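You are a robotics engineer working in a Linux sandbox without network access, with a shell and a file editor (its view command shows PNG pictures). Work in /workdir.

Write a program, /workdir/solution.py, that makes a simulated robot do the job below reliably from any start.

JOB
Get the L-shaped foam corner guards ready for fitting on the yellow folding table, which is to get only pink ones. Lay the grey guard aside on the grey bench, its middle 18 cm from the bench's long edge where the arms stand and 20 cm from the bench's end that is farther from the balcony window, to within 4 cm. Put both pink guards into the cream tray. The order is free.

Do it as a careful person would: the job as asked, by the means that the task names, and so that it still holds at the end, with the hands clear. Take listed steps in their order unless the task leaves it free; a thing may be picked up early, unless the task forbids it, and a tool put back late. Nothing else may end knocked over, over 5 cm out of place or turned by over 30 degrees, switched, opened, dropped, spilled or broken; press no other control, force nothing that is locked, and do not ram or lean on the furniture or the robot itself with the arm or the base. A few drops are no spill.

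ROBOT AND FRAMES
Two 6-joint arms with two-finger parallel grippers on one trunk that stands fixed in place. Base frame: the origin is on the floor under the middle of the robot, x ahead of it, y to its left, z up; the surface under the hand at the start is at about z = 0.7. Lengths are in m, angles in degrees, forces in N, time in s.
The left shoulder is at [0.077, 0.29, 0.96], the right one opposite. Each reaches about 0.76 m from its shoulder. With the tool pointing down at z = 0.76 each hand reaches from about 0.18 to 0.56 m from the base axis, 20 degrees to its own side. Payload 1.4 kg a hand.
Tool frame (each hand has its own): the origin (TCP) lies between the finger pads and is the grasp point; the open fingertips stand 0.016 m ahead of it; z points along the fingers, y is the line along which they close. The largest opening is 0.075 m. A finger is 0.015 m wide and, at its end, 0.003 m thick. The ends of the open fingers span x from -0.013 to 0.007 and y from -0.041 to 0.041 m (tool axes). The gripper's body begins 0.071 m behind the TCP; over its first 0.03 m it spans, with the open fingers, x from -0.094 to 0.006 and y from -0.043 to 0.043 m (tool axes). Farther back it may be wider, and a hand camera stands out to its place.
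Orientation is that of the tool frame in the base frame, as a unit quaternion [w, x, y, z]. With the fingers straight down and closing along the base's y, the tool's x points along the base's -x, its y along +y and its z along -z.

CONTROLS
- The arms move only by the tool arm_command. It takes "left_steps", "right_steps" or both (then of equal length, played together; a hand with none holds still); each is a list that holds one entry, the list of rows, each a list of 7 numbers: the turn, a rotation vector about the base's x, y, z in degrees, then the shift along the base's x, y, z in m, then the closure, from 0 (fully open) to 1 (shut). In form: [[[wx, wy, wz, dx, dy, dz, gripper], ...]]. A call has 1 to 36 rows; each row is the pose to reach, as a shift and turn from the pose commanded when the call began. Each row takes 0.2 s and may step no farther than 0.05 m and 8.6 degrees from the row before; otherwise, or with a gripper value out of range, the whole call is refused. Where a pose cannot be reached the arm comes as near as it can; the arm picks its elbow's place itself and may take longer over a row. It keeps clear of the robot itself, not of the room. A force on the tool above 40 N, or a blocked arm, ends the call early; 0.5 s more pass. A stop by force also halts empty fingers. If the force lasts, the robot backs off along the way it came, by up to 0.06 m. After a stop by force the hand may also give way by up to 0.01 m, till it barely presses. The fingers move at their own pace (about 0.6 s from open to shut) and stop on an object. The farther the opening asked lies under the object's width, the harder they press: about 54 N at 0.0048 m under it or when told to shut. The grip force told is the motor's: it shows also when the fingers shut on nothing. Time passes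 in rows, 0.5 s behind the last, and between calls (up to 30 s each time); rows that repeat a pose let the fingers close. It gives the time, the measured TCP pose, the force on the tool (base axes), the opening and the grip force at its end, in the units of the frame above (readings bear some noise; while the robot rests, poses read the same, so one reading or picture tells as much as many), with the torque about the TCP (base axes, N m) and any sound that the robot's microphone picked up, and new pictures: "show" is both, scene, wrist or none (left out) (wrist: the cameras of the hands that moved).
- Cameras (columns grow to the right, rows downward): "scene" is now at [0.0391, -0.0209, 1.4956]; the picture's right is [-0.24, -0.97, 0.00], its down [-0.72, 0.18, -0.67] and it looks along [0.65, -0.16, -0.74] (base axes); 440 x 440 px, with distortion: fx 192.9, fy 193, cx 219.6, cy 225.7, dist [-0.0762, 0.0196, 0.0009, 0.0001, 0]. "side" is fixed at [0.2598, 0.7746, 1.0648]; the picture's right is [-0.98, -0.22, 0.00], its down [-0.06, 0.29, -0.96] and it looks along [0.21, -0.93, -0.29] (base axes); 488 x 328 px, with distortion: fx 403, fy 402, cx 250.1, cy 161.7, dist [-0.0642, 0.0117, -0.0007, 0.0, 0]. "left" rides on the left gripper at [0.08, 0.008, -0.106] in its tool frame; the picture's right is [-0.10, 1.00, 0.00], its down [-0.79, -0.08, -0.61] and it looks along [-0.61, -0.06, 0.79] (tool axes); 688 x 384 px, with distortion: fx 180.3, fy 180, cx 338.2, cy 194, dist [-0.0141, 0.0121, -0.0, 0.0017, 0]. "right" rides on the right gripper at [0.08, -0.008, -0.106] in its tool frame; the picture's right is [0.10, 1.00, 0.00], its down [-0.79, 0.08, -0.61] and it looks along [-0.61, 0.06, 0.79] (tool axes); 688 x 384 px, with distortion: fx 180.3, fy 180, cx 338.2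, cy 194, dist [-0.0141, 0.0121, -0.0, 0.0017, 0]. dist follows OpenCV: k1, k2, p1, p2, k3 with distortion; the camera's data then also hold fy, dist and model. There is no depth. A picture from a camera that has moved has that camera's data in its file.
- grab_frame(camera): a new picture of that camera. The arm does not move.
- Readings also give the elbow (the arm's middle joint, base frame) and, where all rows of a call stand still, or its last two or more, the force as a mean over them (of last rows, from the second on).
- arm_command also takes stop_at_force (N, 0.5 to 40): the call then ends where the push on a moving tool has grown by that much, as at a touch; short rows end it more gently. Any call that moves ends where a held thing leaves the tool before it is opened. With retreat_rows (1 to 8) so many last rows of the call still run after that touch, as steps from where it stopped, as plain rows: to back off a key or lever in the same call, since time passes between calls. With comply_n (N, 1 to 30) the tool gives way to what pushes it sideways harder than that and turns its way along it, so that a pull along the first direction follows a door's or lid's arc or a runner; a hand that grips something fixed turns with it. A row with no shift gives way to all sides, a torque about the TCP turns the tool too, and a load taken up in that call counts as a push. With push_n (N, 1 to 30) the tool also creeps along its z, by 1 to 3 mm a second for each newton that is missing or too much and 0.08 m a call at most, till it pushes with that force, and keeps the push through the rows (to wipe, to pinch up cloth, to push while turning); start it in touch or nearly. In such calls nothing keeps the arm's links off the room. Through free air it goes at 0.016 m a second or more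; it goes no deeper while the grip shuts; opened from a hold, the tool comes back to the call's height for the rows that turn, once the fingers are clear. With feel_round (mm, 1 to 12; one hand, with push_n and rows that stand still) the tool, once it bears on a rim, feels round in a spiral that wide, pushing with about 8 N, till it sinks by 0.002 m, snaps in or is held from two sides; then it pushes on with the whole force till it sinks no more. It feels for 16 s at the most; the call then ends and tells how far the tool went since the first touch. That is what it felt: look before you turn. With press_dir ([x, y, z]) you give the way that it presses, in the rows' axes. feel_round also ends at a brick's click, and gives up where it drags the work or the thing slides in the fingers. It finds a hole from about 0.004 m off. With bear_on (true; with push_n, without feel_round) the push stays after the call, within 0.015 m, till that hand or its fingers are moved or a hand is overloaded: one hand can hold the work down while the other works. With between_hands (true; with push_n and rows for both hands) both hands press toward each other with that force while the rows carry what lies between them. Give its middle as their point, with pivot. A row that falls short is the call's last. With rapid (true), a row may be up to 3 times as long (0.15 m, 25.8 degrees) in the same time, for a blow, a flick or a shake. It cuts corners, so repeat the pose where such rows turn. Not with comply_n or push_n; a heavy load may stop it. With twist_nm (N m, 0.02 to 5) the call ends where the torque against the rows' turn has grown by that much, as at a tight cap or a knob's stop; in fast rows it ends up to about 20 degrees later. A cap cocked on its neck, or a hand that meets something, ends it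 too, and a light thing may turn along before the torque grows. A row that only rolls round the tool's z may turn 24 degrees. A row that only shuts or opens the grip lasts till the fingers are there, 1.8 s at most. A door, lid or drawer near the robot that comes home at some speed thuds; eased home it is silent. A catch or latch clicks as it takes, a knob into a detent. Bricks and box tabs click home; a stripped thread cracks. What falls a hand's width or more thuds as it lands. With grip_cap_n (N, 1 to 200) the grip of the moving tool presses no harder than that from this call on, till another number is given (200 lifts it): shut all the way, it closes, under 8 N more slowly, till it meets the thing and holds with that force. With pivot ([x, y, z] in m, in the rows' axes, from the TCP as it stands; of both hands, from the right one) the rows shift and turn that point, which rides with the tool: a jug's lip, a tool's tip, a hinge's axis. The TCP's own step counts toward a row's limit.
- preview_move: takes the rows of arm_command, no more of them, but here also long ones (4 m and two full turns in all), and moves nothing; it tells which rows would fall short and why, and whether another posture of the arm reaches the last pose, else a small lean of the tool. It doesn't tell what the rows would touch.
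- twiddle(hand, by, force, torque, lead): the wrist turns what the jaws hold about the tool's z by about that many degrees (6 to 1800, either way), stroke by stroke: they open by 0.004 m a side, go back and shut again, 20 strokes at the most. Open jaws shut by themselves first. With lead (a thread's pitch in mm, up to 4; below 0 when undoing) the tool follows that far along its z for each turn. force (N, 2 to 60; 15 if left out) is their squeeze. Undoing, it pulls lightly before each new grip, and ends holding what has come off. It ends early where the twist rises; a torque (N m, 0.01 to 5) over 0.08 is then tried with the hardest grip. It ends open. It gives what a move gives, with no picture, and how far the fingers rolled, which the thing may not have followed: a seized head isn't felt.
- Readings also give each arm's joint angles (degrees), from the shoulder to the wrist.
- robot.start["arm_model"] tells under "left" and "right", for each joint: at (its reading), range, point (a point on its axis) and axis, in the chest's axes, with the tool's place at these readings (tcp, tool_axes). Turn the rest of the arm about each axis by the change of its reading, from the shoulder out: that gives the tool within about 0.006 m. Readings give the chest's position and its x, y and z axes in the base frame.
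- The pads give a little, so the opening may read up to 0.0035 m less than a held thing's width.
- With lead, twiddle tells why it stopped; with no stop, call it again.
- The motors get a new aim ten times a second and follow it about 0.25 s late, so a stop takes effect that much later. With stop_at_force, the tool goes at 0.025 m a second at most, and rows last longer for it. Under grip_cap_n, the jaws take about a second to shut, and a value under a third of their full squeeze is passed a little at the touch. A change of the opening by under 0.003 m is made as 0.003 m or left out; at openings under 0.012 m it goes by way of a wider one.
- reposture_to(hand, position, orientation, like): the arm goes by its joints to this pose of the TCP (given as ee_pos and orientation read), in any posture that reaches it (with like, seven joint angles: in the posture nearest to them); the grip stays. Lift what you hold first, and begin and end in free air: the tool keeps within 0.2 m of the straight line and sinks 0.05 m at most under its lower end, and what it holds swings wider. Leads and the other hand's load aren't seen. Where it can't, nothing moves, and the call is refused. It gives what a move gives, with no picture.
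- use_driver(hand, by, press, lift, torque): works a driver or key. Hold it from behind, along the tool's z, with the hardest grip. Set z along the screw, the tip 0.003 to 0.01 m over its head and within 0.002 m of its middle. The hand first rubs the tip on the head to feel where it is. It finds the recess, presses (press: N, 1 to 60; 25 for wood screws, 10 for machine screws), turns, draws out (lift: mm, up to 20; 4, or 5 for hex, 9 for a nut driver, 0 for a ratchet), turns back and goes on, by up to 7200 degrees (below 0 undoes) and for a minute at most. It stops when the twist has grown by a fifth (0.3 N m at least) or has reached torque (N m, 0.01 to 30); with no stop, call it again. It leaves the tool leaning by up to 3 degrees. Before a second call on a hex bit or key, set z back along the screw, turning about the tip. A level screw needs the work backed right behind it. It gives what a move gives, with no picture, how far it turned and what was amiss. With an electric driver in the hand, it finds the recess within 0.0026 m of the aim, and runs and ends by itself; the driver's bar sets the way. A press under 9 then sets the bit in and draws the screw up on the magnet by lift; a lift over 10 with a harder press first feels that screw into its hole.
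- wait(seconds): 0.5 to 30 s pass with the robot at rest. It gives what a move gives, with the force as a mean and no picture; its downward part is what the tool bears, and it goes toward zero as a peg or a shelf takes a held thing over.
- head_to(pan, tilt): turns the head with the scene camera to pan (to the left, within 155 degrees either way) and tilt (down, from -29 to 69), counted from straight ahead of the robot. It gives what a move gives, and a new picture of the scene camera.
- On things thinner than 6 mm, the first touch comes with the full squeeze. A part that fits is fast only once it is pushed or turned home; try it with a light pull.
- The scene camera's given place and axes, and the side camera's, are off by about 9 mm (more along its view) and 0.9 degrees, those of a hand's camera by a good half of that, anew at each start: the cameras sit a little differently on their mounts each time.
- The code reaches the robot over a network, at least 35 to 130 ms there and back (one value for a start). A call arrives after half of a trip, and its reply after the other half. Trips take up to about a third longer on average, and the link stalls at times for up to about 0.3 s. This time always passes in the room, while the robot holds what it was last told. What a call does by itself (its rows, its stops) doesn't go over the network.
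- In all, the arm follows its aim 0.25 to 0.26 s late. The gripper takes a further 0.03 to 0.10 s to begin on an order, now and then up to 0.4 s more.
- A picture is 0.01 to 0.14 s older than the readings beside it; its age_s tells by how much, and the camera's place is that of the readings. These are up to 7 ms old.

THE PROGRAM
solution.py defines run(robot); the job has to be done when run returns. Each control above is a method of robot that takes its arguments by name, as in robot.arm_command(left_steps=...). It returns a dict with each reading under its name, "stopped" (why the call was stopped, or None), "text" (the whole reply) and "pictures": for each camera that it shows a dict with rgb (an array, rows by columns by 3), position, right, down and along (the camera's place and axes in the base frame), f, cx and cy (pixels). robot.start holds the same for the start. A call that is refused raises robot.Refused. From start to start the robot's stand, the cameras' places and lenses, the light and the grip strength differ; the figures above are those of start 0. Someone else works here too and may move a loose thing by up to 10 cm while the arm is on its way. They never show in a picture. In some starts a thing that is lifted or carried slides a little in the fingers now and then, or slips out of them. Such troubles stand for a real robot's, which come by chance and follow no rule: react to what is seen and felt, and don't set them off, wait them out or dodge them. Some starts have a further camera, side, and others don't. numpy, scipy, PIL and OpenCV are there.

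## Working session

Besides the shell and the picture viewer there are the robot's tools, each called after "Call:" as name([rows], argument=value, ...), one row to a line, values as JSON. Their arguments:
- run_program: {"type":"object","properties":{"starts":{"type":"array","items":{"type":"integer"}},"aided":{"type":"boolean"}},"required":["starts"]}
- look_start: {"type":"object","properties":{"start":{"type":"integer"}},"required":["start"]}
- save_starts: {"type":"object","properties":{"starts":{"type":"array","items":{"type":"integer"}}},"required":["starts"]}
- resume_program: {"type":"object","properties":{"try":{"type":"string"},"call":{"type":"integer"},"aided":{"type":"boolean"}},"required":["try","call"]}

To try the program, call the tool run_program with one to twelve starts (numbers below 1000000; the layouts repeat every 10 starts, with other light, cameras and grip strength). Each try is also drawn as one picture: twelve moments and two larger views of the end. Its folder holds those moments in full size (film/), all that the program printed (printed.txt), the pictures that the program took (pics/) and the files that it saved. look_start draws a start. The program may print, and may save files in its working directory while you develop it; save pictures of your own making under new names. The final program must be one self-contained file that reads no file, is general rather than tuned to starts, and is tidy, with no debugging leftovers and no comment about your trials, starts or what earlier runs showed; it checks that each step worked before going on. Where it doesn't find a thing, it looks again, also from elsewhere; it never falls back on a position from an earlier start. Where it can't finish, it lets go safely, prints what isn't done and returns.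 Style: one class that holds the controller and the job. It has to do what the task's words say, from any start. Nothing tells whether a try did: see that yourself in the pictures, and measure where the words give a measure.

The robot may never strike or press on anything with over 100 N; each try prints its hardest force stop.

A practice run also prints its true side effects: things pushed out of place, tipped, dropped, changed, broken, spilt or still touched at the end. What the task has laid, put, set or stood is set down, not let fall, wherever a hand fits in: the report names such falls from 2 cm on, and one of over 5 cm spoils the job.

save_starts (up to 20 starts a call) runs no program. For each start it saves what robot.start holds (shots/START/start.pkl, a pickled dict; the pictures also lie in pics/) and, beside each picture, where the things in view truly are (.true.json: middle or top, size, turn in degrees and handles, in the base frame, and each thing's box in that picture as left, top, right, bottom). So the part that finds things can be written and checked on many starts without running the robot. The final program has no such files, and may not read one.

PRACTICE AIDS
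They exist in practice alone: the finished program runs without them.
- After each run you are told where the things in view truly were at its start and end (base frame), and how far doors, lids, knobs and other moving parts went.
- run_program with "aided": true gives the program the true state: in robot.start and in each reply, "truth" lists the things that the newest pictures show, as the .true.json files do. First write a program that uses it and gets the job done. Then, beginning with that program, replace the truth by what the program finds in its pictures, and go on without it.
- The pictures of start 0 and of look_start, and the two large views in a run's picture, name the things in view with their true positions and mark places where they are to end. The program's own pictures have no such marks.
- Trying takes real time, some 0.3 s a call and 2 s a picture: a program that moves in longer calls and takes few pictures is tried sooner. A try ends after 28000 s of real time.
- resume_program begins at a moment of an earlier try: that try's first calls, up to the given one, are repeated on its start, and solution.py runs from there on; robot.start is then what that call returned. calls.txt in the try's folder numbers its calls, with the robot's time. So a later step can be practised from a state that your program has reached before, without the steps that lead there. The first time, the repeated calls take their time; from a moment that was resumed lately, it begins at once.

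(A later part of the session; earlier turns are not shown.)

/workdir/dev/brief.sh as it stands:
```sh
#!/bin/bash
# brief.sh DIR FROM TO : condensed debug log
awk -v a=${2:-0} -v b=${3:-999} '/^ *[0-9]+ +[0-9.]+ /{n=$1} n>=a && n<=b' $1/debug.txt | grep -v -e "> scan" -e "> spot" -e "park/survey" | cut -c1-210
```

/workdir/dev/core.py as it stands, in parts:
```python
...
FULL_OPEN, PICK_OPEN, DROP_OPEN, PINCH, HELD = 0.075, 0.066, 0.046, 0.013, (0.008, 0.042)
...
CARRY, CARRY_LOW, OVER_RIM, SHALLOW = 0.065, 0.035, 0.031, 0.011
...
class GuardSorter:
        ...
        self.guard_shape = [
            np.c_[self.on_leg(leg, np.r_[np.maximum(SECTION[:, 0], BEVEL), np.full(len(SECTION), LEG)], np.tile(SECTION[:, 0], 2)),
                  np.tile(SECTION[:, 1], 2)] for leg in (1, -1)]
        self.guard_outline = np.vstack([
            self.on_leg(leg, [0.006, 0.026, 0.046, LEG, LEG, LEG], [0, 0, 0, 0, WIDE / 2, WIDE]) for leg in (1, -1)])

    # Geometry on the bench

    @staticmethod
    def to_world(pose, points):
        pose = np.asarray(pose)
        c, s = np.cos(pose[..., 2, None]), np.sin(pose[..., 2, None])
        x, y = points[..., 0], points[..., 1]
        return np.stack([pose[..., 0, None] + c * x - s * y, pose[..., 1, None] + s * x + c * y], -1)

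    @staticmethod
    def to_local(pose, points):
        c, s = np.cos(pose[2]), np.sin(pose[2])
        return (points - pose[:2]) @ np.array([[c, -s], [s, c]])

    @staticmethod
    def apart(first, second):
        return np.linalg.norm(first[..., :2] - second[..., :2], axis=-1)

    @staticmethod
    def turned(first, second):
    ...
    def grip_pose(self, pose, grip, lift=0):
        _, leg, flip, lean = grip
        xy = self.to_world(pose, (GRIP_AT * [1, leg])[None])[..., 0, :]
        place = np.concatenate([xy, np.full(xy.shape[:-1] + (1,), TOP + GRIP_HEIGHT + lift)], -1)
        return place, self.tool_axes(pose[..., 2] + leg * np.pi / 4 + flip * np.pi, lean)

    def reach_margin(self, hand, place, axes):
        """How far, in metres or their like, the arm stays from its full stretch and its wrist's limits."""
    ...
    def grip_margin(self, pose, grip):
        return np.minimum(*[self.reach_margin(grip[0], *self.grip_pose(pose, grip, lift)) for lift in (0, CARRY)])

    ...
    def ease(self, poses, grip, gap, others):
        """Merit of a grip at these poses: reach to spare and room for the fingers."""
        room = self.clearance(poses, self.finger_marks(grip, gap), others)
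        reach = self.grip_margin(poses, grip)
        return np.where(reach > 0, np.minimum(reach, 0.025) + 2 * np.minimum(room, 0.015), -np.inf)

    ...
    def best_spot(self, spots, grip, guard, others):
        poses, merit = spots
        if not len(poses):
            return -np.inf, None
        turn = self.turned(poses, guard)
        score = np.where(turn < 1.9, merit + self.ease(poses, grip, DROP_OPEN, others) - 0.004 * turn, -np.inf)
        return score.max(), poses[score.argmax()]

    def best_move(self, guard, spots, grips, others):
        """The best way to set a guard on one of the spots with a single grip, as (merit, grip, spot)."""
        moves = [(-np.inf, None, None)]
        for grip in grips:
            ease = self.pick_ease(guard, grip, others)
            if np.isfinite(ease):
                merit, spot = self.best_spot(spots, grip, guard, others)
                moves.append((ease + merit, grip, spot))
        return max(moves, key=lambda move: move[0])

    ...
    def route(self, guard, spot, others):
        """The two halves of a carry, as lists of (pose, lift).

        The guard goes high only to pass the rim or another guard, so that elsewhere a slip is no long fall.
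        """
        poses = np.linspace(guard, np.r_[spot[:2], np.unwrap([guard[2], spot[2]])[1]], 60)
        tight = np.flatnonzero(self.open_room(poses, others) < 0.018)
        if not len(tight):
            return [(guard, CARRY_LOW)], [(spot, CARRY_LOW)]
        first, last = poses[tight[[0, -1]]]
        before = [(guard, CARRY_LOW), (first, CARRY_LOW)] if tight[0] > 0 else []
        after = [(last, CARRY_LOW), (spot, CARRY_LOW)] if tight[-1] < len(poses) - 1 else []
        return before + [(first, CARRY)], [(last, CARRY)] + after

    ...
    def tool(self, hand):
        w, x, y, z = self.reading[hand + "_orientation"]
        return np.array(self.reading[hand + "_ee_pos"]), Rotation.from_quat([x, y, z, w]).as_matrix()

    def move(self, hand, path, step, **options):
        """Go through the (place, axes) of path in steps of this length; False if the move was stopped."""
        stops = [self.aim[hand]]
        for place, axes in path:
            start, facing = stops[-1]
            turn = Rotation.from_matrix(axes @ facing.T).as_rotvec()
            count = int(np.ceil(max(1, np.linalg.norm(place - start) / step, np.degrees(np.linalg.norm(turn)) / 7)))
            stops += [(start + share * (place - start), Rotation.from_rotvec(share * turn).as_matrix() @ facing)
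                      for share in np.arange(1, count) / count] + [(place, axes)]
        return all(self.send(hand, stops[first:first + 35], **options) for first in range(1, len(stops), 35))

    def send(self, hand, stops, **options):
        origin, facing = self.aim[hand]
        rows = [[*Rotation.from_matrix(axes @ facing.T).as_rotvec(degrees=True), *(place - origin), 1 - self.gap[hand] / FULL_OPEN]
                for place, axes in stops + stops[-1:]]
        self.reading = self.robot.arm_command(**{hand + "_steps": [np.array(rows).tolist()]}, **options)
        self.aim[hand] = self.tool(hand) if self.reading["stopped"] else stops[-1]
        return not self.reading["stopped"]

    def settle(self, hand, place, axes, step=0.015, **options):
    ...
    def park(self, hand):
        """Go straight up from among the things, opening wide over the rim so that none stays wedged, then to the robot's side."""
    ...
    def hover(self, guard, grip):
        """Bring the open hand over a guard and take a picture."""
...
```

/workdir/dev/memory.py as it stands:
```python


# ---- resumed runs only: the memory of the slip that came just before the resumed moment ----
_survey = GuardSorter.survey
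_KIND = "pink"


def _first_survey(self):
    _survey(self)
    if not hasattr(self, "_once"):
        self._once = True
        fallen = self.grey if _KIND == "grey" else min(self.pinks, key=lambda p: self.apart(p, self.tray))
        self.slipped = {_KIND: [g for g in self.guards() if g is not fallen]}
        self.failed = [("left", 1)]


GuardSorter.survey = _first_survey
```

```bash
cd /workdir; grep -v -e "> scan" -e "> spot" -e truth runs/064_start145/debug.txt | sed -n 18,50p | cut -c1-260; python - <<'E'
import pickle
L=pickle.load(open('/workdir/runs/064_start145/log.pkl','rb'))
for i in (15,16,17,18,19,21,22,23):
    print(i,L[i][0]); print(L[i][1]['text'][:1500]); print()
E
```

```text
 12  112.0 line_up/pull_clear    right  [ 0.4455 -0.1129  0.7764] [0.2, 0.3, 2.0] 0.0658 0.1 
 13  113.0 line_up/pull_clear    right  [ 0.4442 -0.1141  0.7668] [-1.3, -0.2, 2.0] 0.0658 0.0 
      > line_up True aim [ 0.445  -0.1135  0.7328]
 14  114.2 pick/pull_clear       right  [ 0.4457 -0.1134  0.7449] [0.0, 0.1, 1.6] 0.0658 0.1 
 15  118.7 set_gap/pick          right  [ 0.4454 -0.1145  0.7426] [-0.3, -0.1, 0.1] 0.0129 0.1 stopped in row 3 (right hand): the held thing left the tool; the commanded pose is now the measured one
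     TEXT ['stopped in row 3 (right hand): the held thing left the tool; the commanded pose is now the measured one']
 16  120.3 set_gap/let_go        right  [ 0.4453 -0.1141  0.7428] [-0.5, -0.2, -0.2] 0.0665 0.0 
      > pick False aim [ 0.445  -0.1135  0.7438]
      > pull_clear [0.4500 -0.0779 206.3]
      > transfer slipped True
 17  121.5 park/survey           right  [ 0.441  -0.116   0.7619] [-1.1, 0.2, -2.2] 0.0665 0.1 
 18  123.2 park/survey           right  [ 0.4413 -0.1158  0.792 ] [1.5, -0.3, -1.3] 0.0665 0.1 
 19  128.2 park/survey           right  [ 0.2184 -0.5477  0.9491] [-1.7, 3.6, -1.8] 0.0665 0.0 
 20  129.3 head_to {'pan': -8, 'tilt': 55}
      > survey bench [0.4586 0.0631 0.1] tray [0.4837 -0.1240 0.5] grey [0.4944 -0.3222 7.6] pinks ([0.5065 0.2356 1.3], [0.4375 -0.0856 180.6]) offset [-10.  -3.   0.]
      > next_move (pink, [0.4375 -0.0856 180.6], (right, -1, 0, 25), [0.4136 0.0630 150.1])
 21  141.7 hover/transfer        right  [ 0.2907 -0.3528  0.9054] [-3.9, -0.5, -2.2] 0.0665 0.2 
     TEXT ['right hand out of reach, approached as far as the arm can: row 11 (row 11: joint 6 at its end (1 is at the shoulder); short by 0.004 m and 1.0 degrees']
 22  142.5 hover/transfer        right  [ 0.2947 -0.3516  0.9012] [-0.5, -0.9, 1.2] 0.0665 0.0 
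     TEXT ['right hand out of reach, approached as far as the arm can: row 1 (row 1: joint 6 at its end (1 is at the shoulder); short by 0.017 m and 0.0 degrees)']
      > sight_guard guess [0.4375 -0.0856 180.6] -> None
      > sight_leaning guess [0.4375 -0.0856 180.6] -> None
      > transfer slipped True
 23  157.4 park/survey           right  [ 0.1505 -0.6852  1.0092] [0.3, 3.1, -1.5] 0.0665 0.1 
     TEXT ['right hand out of reach, approached as far as the arm can: row 20 (row 20: joint 4 at its end (1 is at the shoulder); short by 0.018 m and 6.0 degrees']
 24  158.5 head_to {'pan': -8, 'tilt': 55}
      > survey bench [0.4588 0.0636 0.1] tray [0.4833 -0.1243 0.4] grey [0.4950 -0.3230 7.7] pinks ([0.5080 0.2366 2.5], [0.4372 -0.0845 181.3]) offset [-10.  -3.   0.]
      > next_move (pink, [0.4372 -0.0845 181.3], (left, -1, 1, 25), [0.4438 0.0636 210.1])
 25  171.1 calibrate/transfer    left   [0.4054 0.1021 0.9021] [-5.9, 4.7, -1.2] 0.0658 0.0 
      > calibrate [1.2 2.9 3.3]
 26  173.5 hover/transfer        left   [ 0.3912 -0.022   0.849 ] [-3.4, 3.7, 0.1] 0.0658 0.1 
 27  174.7 hover/transfer        left   [ 0.4106 -0.0421  0.8073] [-4.3, 3.7, 0.3] 0.0658 0.1 
      > sight_guard guess [0.4372 -0.0845 181.3] -> ([0.4438 -0.1044 191.6], -0.005)
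15 set_gap/pick
t: 118.7
left_ee_pos: [0.2192, 0.5485, 0.9515]
left_orientation: [0.121, -0.453, 0.881, 0.06]
left_force: [-1.0, -1.2, -0.8]
left_mean force: [-1.04, -1.72, -0.85]
left_wrist_torque: [0.0, -0.03, 0.0]
left_opening: 0.0458
left_grip_force: 0.1
left_joint angles: [-57.5, 0.6, 0.0, 109.8, 54.1, 89.0, -3.0]
left_elbow: [0.0721, 0.319, 1.2242]
right_ee_pos: [0.4454, -0.1145, 0.7426]
right_orientation: [0.181, -0.57, 0.792, 0.124]
right_force: [-0.3, -0.1, 0.1]
right_mean force: [-0.35, 0.09, 1.42]
right_wrist_torque: [0.0, -0.02, -0.01]
right_opening: 0.0129
right_grip_force: 0.1
right_joint angles: [22.7, 42.5, 0.0, 104.3, 15.4, 71.6, -45.9]
right_elbow: [0.2431, -0.2228, 1.1552]
right joints allow a turn about the tool's z of: [170.0, -70.0]
chest position: [-0.0001, -0.0002, 0.9602]
chest axes: [[1.0, 0.0, 0.0], [0.0, 1.0, 0.0], [0.0, 0.0, 1.0]]
head pan, tilt: [-7.9, 55.0]
stopped in row 3 (right hand): the held thing left the tool; the commanded pose is now the measured one

16 set_gap/let_go
t: 120.3
left_ee_pos: [0.2194, 0.5484, 0.9515]
left_orientation: [0.121, -0.452, 0.882, 0.06]
left_force: [-0.2, 0.1, -0.4]
left_mean force: [0.35, 0.4, 0.1]
left_wrist_torque: [0.04, -0.01, -0.03]
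left_opening: 0.0458
left_grip_force: 0.0
left_joint angles: [-57.4, 0.6, 0.0, 109.8, 54.1, 89.0, -3.0]
left_elbow: [0.0721, 0.319, 1.2242]
right_ee_pos: [0.4453, -0.1141, 0.7428]
right_orientation: [0.18, -0.571, 0.792, 0.124]
right_force: [-0.5, -0.2, -0.2]
right_mean force: [-0.08, 0.29, -0.17]
right_wrist_torque: [-0.03, 0.05, -0.01]
right_opening: 0.0665
right_grip_force: 0.0
right_joint angles: [22.8, 42.5, 0.0, 104.3, 15.4, 71.6, -45.9]
right_elbow: [0.2431, -0.2228, 1.1552]
right joints allow a turn about the tool's z of: [170.0, -70.0]
chest position: [-0.0001, -0.0002, 0.9602]
chest axes: [[1.0, 0.0, 0.0], [0.0, 1.0, 0.0], [0.0, 0.0, 1.0]]
head pan, tilt: [-7.9, 55.0]

17 park/survey
t: 121.5
left_ee_pos: [0.2194, 0.5484, 0.9515]
left_orientation: [0.121, -0.452, 0.882, 0.06]
left_force: [0.2, 0.7, -0.2]
left_wrist_torque: [0.0, -0.03, 0.04]
left_opening: 0.0458
left_grip_force: 0.0
left_joint angles: [-57.4, 0.6, 0.0, 109.8, 54.1, 89.0, -3.0]
left_elbow: [0.0721, 0.319, 1.2242]
right_ee_pos: [0.441, -0.116, 0.7619]
right_orientation: [0.173, -0.57, 0.794, 0.126]
right_force: [-1.1, 0.2, -2.2]
right_wrist_torque: [0.02, -0.05, 0.0]
right_opening: 0.0665
right_grip_force: 0.1
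right_joint angles: [22.7, 39.6, 0.0, 103.9, 19.7, 71.6, -45.9]
right_elbow: [0.2339, -0.227, 1.163]
right joints allow a turn about the tool's z of: [170.0, -70.0]
chest position: [-0.0001, -0.0002, 0.9602]
chest axes: [[1.0, 0.0, 0.0], [0.0, 1.0, 0.0], [0.0, 0.0, 1.0]]
head pan, tilt: [-7.9, 55.0]

18 park/survey
t: 123.2
left_ee_pos: [0.2194, 0.5484, 0.9515]
left_orientation: [0.121, -0.452, 0.882, 0.06]
left_force: [0.3, 0.1, -0.1]
left_wrist_torque: [-0.01, -0.02, 0.02]
left_opening: 0.0458
left_grip_force: 0.0
left_joint angles: [-57.4, 0.6, 0.0, 109.8, 54.1, 89.0, -3.0]
left_elbow: [0.0721, 0.319, 1.2242]
right_ee_pos: [0.4413, -0.1158, 0.792]
right_orientation: [0.173, -0.57, 0.793, 0.126]
right_force: [1.5, -0.3, -1.3]
right_wrist_torque: [0.01, -0.07, 0.0]
right_opening: 0.0665
right_grip_force: 0.1
right_joint angles: [22.7, 35.7, 0.0, 102.4, 25.1, 71.6, -45.9]
right_elbow: [0.2197, -0.2329, 1.174]
right joints allow a turn about the tool's z of: [170.0, -70.0]
chest position: [-0.0001, -0.0002, 0.9602]
chest axes: [[1.0, 0.0, 0.0], [0.0, 1.0, 0.0], [0.0, 0.0, 1.0]]
head pan, tilt: [-7.9, 55.0]

19 park/survey
t: 128.2
left_ee_pos: [0.2193, 0.5484, 0.9515]
left_orientation: [0.121, -0.452, 0.882, 0.06]
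left_force: [0.5, 0.1, 0.2]
left_wrist_torque: [-0.01, -0.05, 0.02]
left_opening: 0.0458
left_grip_force: 0.0
left_joint angles: [-57.4, 0.6, 0.0, 109.8, 54.1, 89.0, -3.0]
left_elbow: [0.0721, 0.319, 1.2242]
right_ee_pos: [0.2184, -0.5477, 0.9491]
right_orientation: [0.118, 0.453, 0.882, -0.06]
right_force: [-1.7, 3.6, -1.8]
right_wrist_torque: [-0.06, -0.05, 0.07]
right_opening: 0.0665
right_grip_force: 0.0
right_joint angles: [-57.4, 0.7, 0.0, 110.2, 53.9, 89.2, -2.9]
right_elbow: [0.0731, -0.3202, 1.224]
right joints allow a turn about the tool's z of: [120.0, -120.0]
chest position: [-0.0001, -0.0002, 0.9602]
chest axes: [[1.0, 0.0, 0.0], [0.0, 1.0, 0.0], [0.0, 0.0, 1.0]]
head pan, tilt: [-7.9, 55.0]

21 hover/transfer
t: 141.7
left_ee_pos: [0.2193, 0.5484, 0.9515]
left_orientation: [0.121, -0.452, 0.882, 0.06]
left_force: [-0.5, 0.5, 0.3]
left_wrist_torque: [0.02, 0.01, 0.0]
left_opening: 0.0458
left_grip_force: 0.1
left_joint angles: [-57.5, 0.6, 0.0, 109.8, 54.1, 89.0, -3.0]
left_elbow: [0.0721, 0.319, 1.2242]
right_ee_pos: [0.2907, -0.3528, 0.9054]
right_orientation: [0.041, 0.884, 0.437, -0.165]
right_force: [-3.9, -0.5, -2.2]
right_wrist_torque: [-0.01, -0.04, 0.04]
right_opening: 0.0665
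right_grip_force: 0.2
right_joint angles: [-11.4, 1.7, 0.0, 119.3, 71.3, 105.3, 117.6]
right_elbow: [0.0869, -0.3061, 1.2242]
right hand out of reach, approached as far as the arm can: row 11 (row 11: joint 6 at its end (1 is at the shoulder); short by 0.004 m and 1.0 degrees)
right joints allow a turn about the tool's z of: [0.0, -250.0]
chest position: [-0.0001, -0.0002, 0.9602]
chest axes: [[1.0, 0.0, 0.0], [0.0, 1.0, 0.0], [0.0, 0.0, 1.0]]
head pan, tilt: [-7.9, 55.0]

22 hover/transfer
t: 142.5
left_ee_pos: [0.2193, 0.5484, 0.9515]
left_orientation: [0.121, -0.452, 0.882, 0.06]
left_force: [0.7, -0.4, 0.7]
left_wrist_torque: [-0.03, -0.02, -0.02]
left_opening: 0.0458
left_grip_force: 0.3
left_joint angles: [-57.5, 0.6, 0.0, 109.8, 54.1, 89.0, -3.0]
left_elbow: [0.0721, 0.319, 1.2242]
right_ee_pos: [0.2947, -0.3516, 0.9012]
right_orientation: [0.041, 0.884, 0.438, -0.161]
right_force: [-0.5, -0.9, 1.2]
right_wrist_torque: [-0.02, 0.01, 0.07]
right_opening: 0.0665
right_grip_force: 0.0
right_joint angles: [-11.2, 2.6, 0.0, 119.4, 70.1, 104.9, 117.7]
right_elbow: [0.0908, -0.306, 1.224]
right hand out of reach, approached as far as the arm can: row 1 (row 1: joint 6 at its end (1 is at the shoulder); short by 0.017 m and 0.0 degrees)
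right joints allow a turn about the tool's z of: [0.0, -250.0]
chest position: [-0.0001, -0.0002, 0.9602]
chest axes: [[1.0, 0.0, 0.0], [0.0, 1.0, 0.0], [0.0, 0.0, 1.0]]
head pan, tilt: [-7.9, 55.0]

23 park/survey
t: 157.4
left_ee_pos: [0.2193, 0.5484, 0.9515]
left_orientation: [0.121, -0.452, 0.882, 0.06]
left_force: [0.0, -0.2, 0.2]
left_wrist_torque: [-0.03, -0.01, 0.03]
left_opening: 0.0458
left_grip_force: 0.0
left_joint angles: [-57.5, 0.6, 0.0, 109.8, 54.1, 89.0, -3.0]
left_elbow: [0.0721, 0.319, 1.2242]
right_ee_pos: [0.1505, -0.6852, 1.0092]
right_orientation: [0.139, 0.109, 0.984, 0.008]
right_force: [0.3, 3.1, -1.5]
right_wrist_torque: [-0.02, 0.07, -0.02]
right_opening: 0.0665
right_grip_force: 0.1
right_joint angles: [-77.7, 30.3, 0.0, 58.1, 87.4, 74.5, -64.5]
right_elbow: [0.0931, -0.4501, 1.1881]
right hand out of reach, approached as far as the arm can: row 20 (row 20: joint 4 at its end (1 is at the shoulder); short by 0.018 m and 6.0 degrees)
right joints allow a turn about the tool's z of: [0.0, -50.0]
chest position: [-0.0001, -0.0002, 0.9602]
chest axes: [[1.0, 0.0, 0.0], [0.0, 1.0, 0.0], [0.0, 0.0, 1.0]]
head pan, tilt: [-7.9, 55.0]
```

```bash
cd /workdir; grep -l "out of reach" runs/*/debug.txt | wc -l; ls runs/*/debug.txt | wc -l; for f in $(grep -l "out of reach" runs/*/debug.txt); do echo $f; grep -B1 "out of reach" $f | cut -c1-220 | head -8; done; head -5 runs/060_start432630/calls.txt | cut -c1-300; grep -l "reach" runs/*/calls.txt | wc -l
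```

```text
2
196
runs/006_start6/debug.txt
  85.9 open    left   [ 0.4754 -0.1355  0.7364] off [ 13.4 -10.9  20.7] [-2.5 -3.  -0.2] [-0.1, 0.1, 0.3] 0.0456 0.1 
     TEXT ["left hand out of reach, approached as far as the arm can: row 1 (row 1: the arm can't take that pose from this posture; short by 0.0 m and 4.0 degrees)"]
runs/064_start145/debug.txt
 21  141.7 hover/transfer        right  [ 0.2907 -0.3528  0.9054] [-3.9, -0.5, -2.2] 0.0665 0.2 
     TEXT ['right hand out of reach, approached as far as the arm can: row 11 (row 11: joint 6 at its end (1 is at the shoulder); short by 0.004 m and 1.0 degrees']
 22  142.5 hover/transfer        right  [ 0.2947 -0.3516  0.9012] [-0.5, -0.9, 1.2] 0.0665 0.0 
     TEXT ['right hand out of reach, approached as far as the arm can: row 1 (row 1: joint 6 at its end (1 is at the shoulder); short by 0.017 m and 0.0 degrees)']
--
 23  157.4 park/survey           right  [ 0.1505 -0.6852  1.0092] [0.3, 3.1, -1.5] 0.0665 0.1 
     TEXT ['right hand out of reach, approached as far as the arm can: row 20 (row 20: joint 4 at its end (1 is at the shoulder); short by 0.018 m and 6.0 degrees']
1 2.3 s head_to
2 5.5 s head_to
3 8.2 s arm_command
4 11.0 s arm_command
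5 13.0 s head_to
0
```

```bash
cd /workdir; python - <<'E'
import pickle,numpy as np
L=pickle.load(open('/workdir/runs/064_start145/log.pkl','rb'))
print(L[21][1].keys())
print({k:v for k,v in L[21][1].items() if k not in ('pictures','text','truth')})
s=pickle.load(open('/workdir/shots/0/start.pkl','rb'))
print(s['arm_model']['right']['range'])
E
ls runs | tail -30
```

```text
dict_keys(['stopped', 'text', 't', 'left_ee_pos', 'left_orientation', 'left_force', 'left_wrist_torque', 'left_opening', 'left_grip_force', 'left_joint angles', 'left_elbow', 'right_ee_pos', 'right_orientation', 'right_force', 'right_wrist_torque', 'right_opening', 'right_grip_force', 'right_joint angles', 'right_elbow', 'right hand out of reach, approached as far as the arm can', "right joints allow a turn about the tool's z of", 'chest position', 'chest axes', 'head pan, tilt', 'truth', 'pictures'])
{'stopped': None, 't': 141.7, 'left_ee_pos': [0.2193, 0.5484, 0.9515], 'left_orientation': [0.121, -0.452, 0.882, 0.06], 'left_force': [-0.5, 0.5, 0.3], 'left_wrist_torque': [0.02, 0.01, 0.0], 'left_opening': 0.0458, 'left_grip_force': 0.1, 'left_joint angles': [-57.5, 0.6, 0.0, 109.8, 54.1, 89.0, -3.0], 'left_elbow': [0.0721, 0.319, 1.2242], 'right_ee_pos': [0.2907, -0.3528, 0.9054], 'right_orientation': [0.041, 0.884, 0.437, -0.165], 'right_force': [-3.9, -0.5, -2.2], 'right_wrist_torque': [-0.01, -0.04, 0.04], 'right_opening': 0.0665, 'right_grip_force': 0.2, 'right_joint angles': [-11.4, 1.7, 0.0, 119.3, 71.3, 105.3, 117.6], 'right_elbow': [0.0869, -0.3061, 1.2242], 'right hand out of reach, approached as far as the arm can': 'row 11 (row 11: joint 6 at its end (1 is at the shoulder); short by 0.004 m and 1.0 degrees)', "right joints allow a turn about the tool's z of": [0.0, -250.0], 'chest position':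 [-0.0001, -0.0002, 0.9602], 'chest axes': [[1.0, 0.0, 0.0], [0.0, 1.0, 0.0], [0.0, 0.0, 1.0]], 'head pan, tilt': [-7.9, 55.0]}
[[-148.0, 173.0], [-88.0, 118.0], [0.0, 0.0], [2.0, 175.0], [-88.0, 88.0], [2.0, 178.0], [-118.0, 118.0]]
059_start300010
059_start311121
059_start322232
059_start333343
059_start344454
059_start355565
059_start366676
059_start377787
059_start388898
059_start399909
059_start410412
059_start421525
060_start432630
060_start443741
060_start454852
060_start465963
060_start476074
060_start487185
060_start498296
060_start509307
060_start510418
060_start521529
060_start532634
060_start543747
061_start432630
062_start432630
063_start432630
064_start145
065_start204
066_start205
```

```bash
cd /workdir; cp dev/core.py dev/core_pre_v11.py; python - <<'E'
s=open('dev/core.py').read()
s=s.replace('''    def move(self, hand, path, step, **options):
        """Go through the (place, axes) of path in steps of this length; False if the move was stopped."""
        stops = [self.aim[hand]]
        for place, axes in path:
            start, facing = stops[-1]
            turn = Rotation.from_matrix(axes @ facing.T).as_rotvec()
''','''    def heading(self, hand, place, axes):
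        """The tool's heading, within half a turn of its arm's, as the wrist cannot roll right round."""
        x, y, _ = place - self.arms[hand]["base"]
        return np.unwrap([np.arctan2(y, x), np.arctan2(-axes[0, 1], axes[1, 1])])[1]

    def move(self, hand, path, step, **options):
        """Go through the (place, axes) of path in steps of this length; False if the move was stopped or fell short."""
        stops = [self.aim[hand]]
        for place, axes in path:
            start, facing = stops[-1]
            turn = Rotation.from_matrix(axes @ facing.T).as_rotvec()
            if abs(self.heading(hand, start, facing) + turn[2] - self.heading(hand, place, axes)) > np.pi:
                turn *= 1 - 2 * np.pi / np.linalg.norm(turn)
''')
s=s.replace("stops[first:first + 35], **options) for first in range(1, len(stops), 35))","stops[first:first + 25], **options) for first in range(1, len(stops), 25))")
s=s.replace('''        self.aim[hand] = self.tool(hand) if self.reading["stopped"] else stops[-1]
        return not self.reading["stopped"]
''','''        arrived = not self.reading["stopped"] and "out of reach" not in self.reading["text"]
        self.aim[hand] = stops[-1] if arrived else self.tool(hand)
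        return arrived
''')
s=s.replace('''        score = np.where(turn < 1.9, merit + self.ease(poses, grip, DROP_OPEN, others) - 0.004 * turn, -np.inf)
''','''        score = np.where(turn < 1.9, merit + self.ease(poses, grip, DROP_OPEN, others) - 0.004 * turn, -np.inf)
''')
open('dev/core.py','w').write(s)
E
diff dev/core_pre_v11.py dev/core.py; ls dev; ls shots | head -50
```

```text
660a661,665
>     def heading(self, hand, place, axes):
>         """The tool's heading, within half a turn of its arm's, as the wrist cannot roll right round."""
>         x, y, _ = place - self.arms[hand]["base"]
>         return np.unwrap([np.arctan2(y, x), np.arctan2(-axes[0, 1], axes[1, 1])])[1]
> 
662c667
<         """Go through the (place, axes) of path in steps of this length; False if the move was stopped."""
---
>         """Go through the (place, axes) of path in steps of this length; False if the move was stopped or fell short."""
666a672,673
>             if abs(self.heading(hand, start, facing) + turn[2] - self.heading(hand, place, axes)) > np.pi:
>                 turn *= 1 - 2 * np.pi / np.linalg.norm(turn)
670c677
<         return all(self.send(hand, stops[first:first + 35], **options) for first in range(1, len(stops), 35))
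---
>         return all(self.send(hand, stops[first:first + 25], **options) for first in range(1, len(stops), 25))
677,678c684,686
<         self.aim[hand] = self.tool(hand) if self.reading["stopped"] else stops[-1]
<         return not self.reading["stopped"]
---
>         arrived = not self.reading["stopped"] and "out of reach" not in self.reading["text"]
>         self.aim[hand] = stops[-1] if arrived else self.tool(hand)
>         return arrived
brief.sh
core.py
core_pre_v11.py
core_v1.py
core_v2.py
core_v3.py
core_v4.py
core_v5.py
crop.py
ctrl.py
data.py
ends.py
final_v10.py
final_v6.py
final_v7.py
final_v9.py
heads.py
kin.py
memory.py
mounts.pkl
o1.txt
o2.txt
out.png
probe.py
sheet.py
staged_v8.py
t1.py
t10.py
t11.py
t12.py
t13.py
t14.py
t15.py
t16.py
t17.py
t18.py
t19.py
t2.py
t20.py
t21.py
t22.py
t23.py
t24.py
t25.py
t25b.py
t26.py
t27.py
t28.py
t29.py
t3.py
t30.py
t31.py
t32.py
t33.py
t34.py
t35.py
t36.py
t37.py
t38.py
t4.py
t40.py
t41.py
t42.py
t43.py
t44.py
t45.py
t46.py
t47.py
t48.py
t49.py
t5.py
t50.py
t51.py
t52.py
t6.py
t7.py
t8.py
t9.py
track.py
vis.py
wrap.py
0
1
10
11
12
13
14
15
16
17
18
19
2
3
4
5
6
7
8
9
```

```bash
cd /workdir; cat > dev/t60.py <<'E'
import sys,pickle,numpy as np
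sys.path.insert(0,'dev')
import importlib
core=importlib.import_module(sys.argv[1] if len(sys.argv)>1 else 'core')
from core import *
s=pickle.load(open('shots/0/start.pkl','rb'))
class R: start=s
g=core.GuardSorter(R)
rows=[]
def send(hand,stops,**o):
    rows.extend(stops); g.aim[hand]=stops[-1]; return True
g.send=send
rng=np.random.default_rng(0)
def worst(hand):
    m=[g.reach_margin(hand,p,a) for p,a in rows]
    i=int(np.argmin(m)); r=(m[i],i,len(rows)); rows.clear(); return r
for h in g.arms: g.park(h)
rows.clear()
bad={'hover':0,'park':0,'carry':0,'hi':0};n=0;nc=0
for _ in range(6000):
    pose=np.array([rng.uniform(0.34,0.6),rng.uniform(-0.5,0.4),rng.uniform(-np.pi,np.pi)])
    grip=g.grips[rng.integers(len(g.grips))]
    if g.grip_margin(pose,grip)<=0: continue
    n+=1
    g.hover(pose,grip); w=worst(grip[0])
    if w[0]<-0.004: bad['hover']+=1; print('hover',np.round(pose,2),grip,np.round(g.grip_margin(pose,grip),3),np.round(w,3)) if bad['hover']<12 else 0
    if g.reach_margin(grip[0],*g.grip_pose(pose,grip,CARRY+0.04))<-0.004: bad['hi']+=1
    g.aim[grip[0]]=g.grip_pose(pose,grip)
    g.park(grip[0]); w=worst(grip[0])
    if w[0]<-0.004: bad['park']+=1; print('park',np.round(pose,2),grip,np.round(g.grip_margin(pose,grip),3),np.round(w,3)) if bad['park']<12 else 0
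    home=g.aim[grip[0]]
    for _ in range(3):
        spot=np.array([rng.uniform(0.34,0.6),rng.uniform(-0.5,0.4),pose[2]+rng.uniform(-1.9,1.9)])
        if g.grip_margin(spot,grip)>0:
            nc+=1
            g.aim[grip[0]]=g.grip_pose(pose,grip,CARRY)
            g.move(grip[0],[g.grip_pose((pose+spot)/2,grip,CARRY),g.grip_pose(spot,grip,CARRY)],0.025); w=worst(grip[0])
            if w[0]<-0.004: bad['carry']+=1; print('carry',np.round(pose,2),np.round(spot,2),grip,np.round(w,3)) if bad['carry']<12 else 0
    g.aim[grip[0]]=home
print(n,nc,bad)
E
python dev/t60.py core_pre_v11 | tail -1; python dev/t60.py
```

```text
1986 2447 {'hover': 102, 'park': 92, 'carry': 12, 'hi': 27}
hover [ 0.42 -0.12 -2.01] ('right', -1, 1, 40) 0.037 [-5.0e-03  8.0e+00  1.4e+01]
park [ 0.42 -0.12 -2.01] ('right', -1, 1, 40) 0.037 [-5.0e-03  1.2e+01  2.2e+01]
carry [ 0.41  0.12 -1.54] [ 0.35  0.37 -3.  ] ('left', -1, 1, 30) [-4.0e-03  8.0e+00  1.3e+01]
hover [ 0.34 -0.12 -0.57] ('right', 1, 0, 40) 0.03 [-0.013  7.    13.   ]
park [ 0.34 -0.12 -0.57] ('right', 1, 0, 40) 0.03 [-1.2e-02  1.2e+01  2.1e+01]
hover [ 0.39  0.34 -1.98] ('left', -1, 1, 30) 0.006 [-5.e-03  5.e+00  8.e+00]
hover [0.36 0.11 1.65] ('left', 1, 1, 35) 0.007 [-0.018 11.    16.   ]
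park [0.36 0.11 1.65] ('left', 1, 1, 35) 0.007 [-1.5e-02  1.2e+01  2.4e+01]
hover [ 0.35 -0.42 -0.69] ('right', 1, 0, 40) 0.001 [-0.018  9.    12.   ]
park [ 0.35 -0.42 -0.69] ('right', 1, 0, 40) 0.001 [-1.2e-02  9.0e+00  2.0e+01]
hover [0.41 0.37 2.42] ('left', 1, 1, 35) 0.007 [-0.01  7.   10.  ]
hover [0.41 0.3  2.44] ('left', 1, 1, 35) 0.005 [-0.011  7.    10.   ]
park [0.41 0.3  2.44] ('left', 1, 1, 35) 0.005 [-5.0e-03  9.0e+00  1.8e+01]
hover [ 0.38  0.25 -1.01] ('left', 1, 0, 40) 0.013 [-1.1e-02  1.0e+01  1.3e+01]
park [ 0.38  0.25 -1.01] ('left', 1, 0, 40) 0.013 [-7.0e-03  9.0e+00  2.1e+01]
hover [ 0.34 -0.11 -0.78] ('right', 1, 0, 40) 0.048 [-4.0e-03  6.0e+00  1.2e+01]
hover [ 0.35  0.16 -1.22] ('left', 1, 0, 35) 0.023 [-4.0e-03  9.0e+00  1.4e+01]
carry [ 0.5  -0.35  2.05] [ 0.41 -0.03  0.23] ('right', -1, 1, 15) [-0.099  7.    53.   ]
hover [ 0.35 -0.26  0.3 ] ('right', -1, 0, 35) 0.008 [-6.e-03  6.e+00  9.e+00]
carry [ 0.36 -0.01  2.14] [0.39 0.38 1.6 ] ('left', 1, 1, 40) [-0.033  9.    18.   ]
carry [ 0.38 -0.39 -3.05] [ 0.39 -0.2  -4.83] ('right', 1, 0, 10) [-0.106  7.    53.   ]
carry [ 0.45  0.25 -2.85] [ 0.36 -0.4  -3.43] ('right', 1, 1, 40) [-8.0e-03  2.0e+01  2.7e+01]
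carry [ 0.37 -0.43  2.9 ] [ 0.44 -0.07  1.5 ] ('right', 1, 1, 35) [-4.0e-03  5.0e+00  1.7e+01]
park [ 0.36  0.3  -1.35] ('left', 1, 0, 40) 0.008 [-5.0e-03  9.0e+00  2.3e+01]
park [0.41 0.19 2.24] ('left', 1, 1, 40) 0.012 [-1.2e-02  1.0e+01  2.0e+01]
carry [ 0.44 -0.35 -2.88] [ 0.39  0.   -4.48] ('right', 1, 0, 20) [-0.101 44.    53.   ]
carry [0.35 0.11 0.44] [ 0.55 -0.32  2.28] ('right', -1, 1, 25) [-0.097 43.    53.   ]
carry [ 0.43 -0.33 -2.55] [ 0.35 -0.03 -4.39] ('right', 1, 0, 20) [-0.095  7.    52.   ]
carry [0.44 0.21 2.5 ] [ 0.42 -0.04  4.38] ('left', -1, 0, 25) [-0.106 43.    52.   ]
carry [ 0.38 -0.49 -3.01] [ 0.38  0.11 -4.68] ('right', 1, 0, 35) [-0.092 44.    59.   ]
park [ 0.35  0.13 -1.54] ('left', 1, 0, 40) 0.032 [-7.0e-03  1.2e+01  2.5e+01]
1986 2447 {'hover': 19, 'park': 9, 'carry': 12, 'hi': 27}
```

```bash
cd /workdir; python - <<'E'
s=open('dev/core.py').read()
s=s.replace('''    @staticmethod
    def on_leg(leg, along, inward):
''','''    @staticmethod
    def between(first, second, share):
        """The pose this share of the way from first to second, turning the short way round."""
        way = second - first
        way[..., 2] = np.angle(np.exp(1j * way[..., 2]))
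        return first + share * way

    @staticmethod
    def on_leg(leg, along, inward):
''')
s=s.replace("poses = np.linspace(guard, np.r_[spot[:2], np.unwrap([guard[2], spot[2]])[1]], 60)","poses = self.between(guard, spot, np.linspace(0, 1, 60)[:, None])")
s=s.replace('''                merit, spot = self.best_spot(spots, grip, guard, others)
                moves.append''','''                passable = self.grip_margin(self.between(guard, spots[0], 0.5), grip) > -0.004
                merit, spot = self.best_spot([part[passable] for part in spots], grip, guard, others)
                moves.append''')
open('dev/core.py','w').write(s)
E
diff dev/core_pre_v11.py dev/core.py | head -40; cat dev/core.py dev/wrap.py dev/memory.py > solution.py; python -c "import ast;ast.parse(open('solution.py').read())"
```

```text
102a103,109
>     def between(first, second, share):
>         """The pose this share of the way from first to second, turning the short way round."""
>         way = second - first
>         way[..., 2] = np.angle(np.exp(1j * way[..., 2]))
>         return first + share * way
> 
>     @staticmethod
625c632,633
<                 merit, spot = self.best_spot(spots, grip, guard, others)
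---
>                 passable = self.grip_margin(self.between(guard, spots[0], 0.5), grip) > -0.004
>                 merit, spot = self.best_spot([part[passable] for part in spots], grip, guard, others)
646c654
<         poses = np.linspace(guard, np.r_[spot[:2], np.unwrap([guard[2], spot[2]])[1]], 60)
---
>         poses = self.between(guard, spot, np.linspace(0, 1, 60)[:, None])
660a669,673
>     def heading(self, hand, place, axes):
>         """The tool's heading, within half a turn of its arm's, as the wrist cannot roll right round."""
>         x, y, _ = place - self.arms[hand]["base"]
>         return np.unwrap([np.arctan2(y, x), np.arctan2(-axes[0, 1], axes[1, 1])])[1]
> 
662c675
<         """Go through the (place, axes) of path in steps of this length; False if the move was stopped."""
---
>         """Go through the (place, axes) of path in steps of this length; False if the move was stopped or fell short."""
666a680,681
>             if abs(self.heading(hand, start, facing) + turn[2] - self.heading(hand, place, axes)) > np.pi:
>                 turn *= 1 - 2 * np.pi / np.linalg.norm(turn)
670c685
<         return all(self.send(hand, stops[first:first + 35], **options) for first in range(1, len(stops), 35))
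---
>         return all(self.send(hand, stops[first:first + 25], **options) for first in range(1, len(stops), 25))
677,678c692,694
<         self.aim[hand] = self.tool(hand) if self.reading["stopped"] else stops[-1]
<         return not self.reading["stopped"]
---
>         arrived = not self.reading["stopped"] and "out of reach" not in self.reading["text"]
>         self.aim[hand] = stops[-1] if arrived else self.tool(hand)
```

Call:
resume_program(try="041_start145", call=32, aided=true)

```text
start 145: the program ran to its end; ended at 230 s after 52 calls; force stops 0; side effects: none; picture: runs/067_start145/film.png
truly, at the start (base frame, m): spare corner guard middle [0.512, -0.13, 0.719], turned -90.0 degrees; grey bench top [0.465, 0.055, 0.7], turned -90.0 degrees; corner guard middle [0.492, 0.07, 0.717], turned -90.0 degrees; guard tray middle [0.49, -0.13, 0.717], turned -90.0 degrees; corner guard middle [0.512, 0.23, 0.717], turned -90.0 degrees
truly, at the end (base frame, m): spare corner guard middle [0.499, -0.329, 0.717], turned -83.0 degrees; grey bench top [0.465, 0.055, 0.7], turned -90.0 degrees; corner guard middle [0.533, -0.17, 0.719], turned -45.0 degrees; guard tray middle [0.49, -0.132, 0.717], turned -90.0 degrees; corner guard middle [0.461, -0.092, 0.719], turned -125.0 degrees
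truly, parts that move: inner table legs turns from 0 (shut) to 60 (open) degrees: -0 at the start, -0 to -0 on the way, -0 at the end
Done: the grey guard lies aside and both pink guards are in the tray.
```

```bash
cd /workdir; dev/brief.sh runs/067_start145 19 60 | grep -v -e "truth spare" -e "truth guard tray" | cut -c1-230
```

```text
 21  144.6 head_to {'pan': -8, 'tilt': 55}
      truth corner guard [0.459, 0.009, 0.717] 32.0 90
      truth corner guard [0.512, 0.23, 0.717] 0.0 90
      > survey bench [0.4689 0.0667 0.1] tray [0.4945 -0.1215 0.3] grey [0.5044 -0.3188 7.6] pinks ([0.5167 0.2394 1.2], [0.4639 0.0158 209.8]) offset [0. 0. 0.]
      > next_move (pink, [0.4639 0.0158 209.8], (right, -1, 1, 25), [0.5348 -0.1612 225.3])
 22  157.1 hover/transfer        right  [ 0.4031 -0.0027  0.8486] [-3.8, -4.8, 0.1] 0.0661 0.0 
 23  158.3 hover/transfer        right  [0.4249 0.0168 0.8078] [-4.5, -5.3, -0.1] 0.0661 0.0 
      > sight_guard guess [0.4639 0.0158 209.8] -> ([0.4568 0.0219 206.4], 0.003)
 24  160.7 close_in/transfer     right  [0.439  0.0425 0.7674] [-5.0, -6.1, 0.9] 0.0661 0.0 
      > sight_guard guess [0.4568 0.0219 206.4] -> ([0.4534 0.0243 207.9], -0.000)
 25  162.9 pick/transfer         right  [0.4354 0.0423 0.7283] [0.2, 0.0, 1.9] 0.0661 0.1 
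 26  163.9 pick/transfer         right  [0.4331 0.0412 0.7255] [3.6, 2.1, 2.0] 0.0661 0.0 
 27  168.0 set_gap/pick          right  [0.4307 0.0411 0.7245] [0.0, -1.3, 0.3] 0.0276 4.8 
      > pick True aim [0.4322 0.0416 0.725 ]
 28  169.4 carry/transfer        right  [0.4302 0.0376 0.782 ] [-1.6, -2.2, -1.1] 0.0262 5.3 
 29  171.8 carry/transfer        right  [ 0.4959 -0.1437  0.7849] [4.0, 2.0, -2.0] 0.0262 4.9 
      > sight_tray guess [0.4840 -0.1130 0.3] -> [0.4892 -0.1230 -2.7]
 30  175.6 set_down/transfer     right  [ 0.5029 -0.1496  0.7701] [-1.2, 0.3, 0.2] 0.0262 5.1 
 31  177.2 set_down/transfer     right  [ 0.5068 -0.1539  0.7271] [-0.1, 0.6, 1.8] 0.0262 5.0 
 32  178.5 set_gap/let_go        right  [ 0.5076 -0.1535  0.7272] [-1.1, 0.4, 2.4] 0.0462 0.2 
      > transfer slipped False
 36  186.4 head_to {'pan': -8, 'tilt': 55}
      truth corner guard [0.533, -0.169, 0.719] 45.0 90
      truth corner guard [0.512, 0.23, 0.717] 0.0 90
      > survey bench [0.4617 0.0729 0.1] tray [0.4872 -0.1159 0.5] grey [0.4974 -0.3128 9.2] pinks ([0.5105 0.2459 1.9], [0.5311 -0.1575 232.7]) offset [-7.  6.  0.]
      > next_move (pink, [0.5105 0.2459 1.9], (left, 1, 0, 30), [0.4568 -0.0812 315.5])
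 37  195.2 calibrate/transfer    left   [0.4107 0.102  0.9016] [-1.3, 0.9, -0.2] 0.0658 0.1 
      > calibrate [0.9 2.8 3.2]
 38  198.2 hover/transfer        left   [0.4699 0.2756 0.847 ] [-3.3, 1.6, -0.8] 0.0658 0.1 
 39  199.3 hover/transfer        left   [0.498  0.2742 0.8084] [-4.5, -0.5, 0.5] 0.0658 0.0 
      > sight_guard guess [0.5105 0.2459 1.9] -> ([0.5198 0.2322 1.5], 0.002)
 40  201.4 close_in/transfer     left   [0.53   0.2601 0.7644] [-5.1, 1.6, 2.1] 0.0658 0.2 
      > sight_guard guess [0.5198 0.2322 1.5] -> ([0.5177 0.2254 2.6], 0.001)
 41  203.4 pick/transfer         left   [0.5278 0.2502 0.7264] [-3.4, 0.8, 1.9] 0.0658 0.1 
 42  207.4 set_gap/pick          left   [0.5294 0.2498 0.7262] [-0.9, 0.7, 1.0] 0.0269 4.1 
      > pick True aim [0.5271 0.2511 0.7265]
 43  210.8 carry/transfer        left   [0.5013 0.0463 0.7782] [0.1, -1.0, -3.0] 0.0259 4.3 
 44  212.8 carry/transfer        left   [ 0.4927 -0.089   0.7966] [0.6, 0.4, -0.4] 0.0259 4.5 
      > sight_tray guess [0.4943 -0.1364 0.5] -> [0.4944 -0.1388 2.5]
 45  216.5 set_down/transfer     left   [ 0.4866 -0.0938  0.7727] [-4.0, 4.9, 1.6] 0.0259 4.7 
 46  218.6 set_down/transfer     left   [ 0.4884 -0.0959  0.7322] [0.7, -0.1, 2.6] 0.0248 6.4 
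 47  219.8 set_down/transfer     left   [ 0.4907 -0.0949  0.7301] [-10.0, 11.3, 5.8] 0.0234 14.8 
 48  221.2 set_gap/let_go        left   [ 0.4901 -0.0958  0.7268] [-3.3, 3.3, 3.1] 0.0458 0.0 
      > transfer slipped False
 52  229.9 head_to {'pan': -8, 'tilt': 55}
      truth corner guard [0.533, -0.17, 0.719] 45.0 90
      truth corner guard [0.461, -0.092, 0.719] -35.0 90
      > survey bench [0.4719 0.0595 0.1] tray [0.4975 -0.1299 0.4] grey [0.5077 -0.3271 7.4] pinks ([0.4705 -0.0925 327.2], [0.5432 -0.1715 229.3]) offset [ 2. -8.  0.]
      > next_move None
```

```bash
cd /workdir; sed -n '30,56p' runs/064_start145/calls.txt
```

```text
30 73.3 s arm_command
31 78.7 s arm_command
32 79.8 s head_to
33 82.0 s head_to
34 85.2 s head_to
35 87.3 s head_to
36 99.1 s arm_command
37 102.4 s arm_command
38 103.6 s arm_command
39 105.7 s arm_command
40 107.9 s arm_command
41 108.8 s arm_command
42 109.8 s arm_command
43 111.0 s arm_command
44 112.0 s arm_command
45 113.0 s arm_command
46 114.2 s arm_command
47 118.7 s arm_command
48 120.3 s arm_command
49 121.5 s arm_command
50 123.2 s arm_command
51 128.2 s arm_command
52 129.3 s head_to
53 141.7 s arm_command
54 142.5 s arm_command
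55 157.4 s arm_command
56 158.5 s head_to
```

Call:
resume_program(try="064_start145", call=52, aided=true)

```text
start 145: the program ran to its end; ended at 394 s after 100 calls; force stops 0; side effects: none; picture: runs/068_start145/film.png
truly, at the start (base frame, m): spare corner guard middle [0.512, -0.13, 0.719], turned -90.0 degrees; grey bench top [0.465, 0.055, 0.7], turned -90.0 degrees; corner guard middle [0.492, 0.07, 0.717], turned -90.0 degrees; guard tray middle [0.49, -0.13, 0.717], turned -90.0 degrees; corner guard middle [0.512, 0.23, 0.717], turned -90.0 degrees
truly, at the end (base frame, m): spare corner guard middle [0.499, -0.329, 0.717], turned -83.0 degrees; grey bench top [0.465, 0.055, 0.7], turned -90.0 degrees; corner guard middle [0.521, -0.173, 0.719], turned -40.0 degrees; guard tray middle [0.478, -0.136, 0.717], turned -85.0 degrees; corner guard middle [0.445, -0.101, 0.719], turned -134.0 degrees
Done: the grey guard lies aside and both pink guards are in the tray.
```

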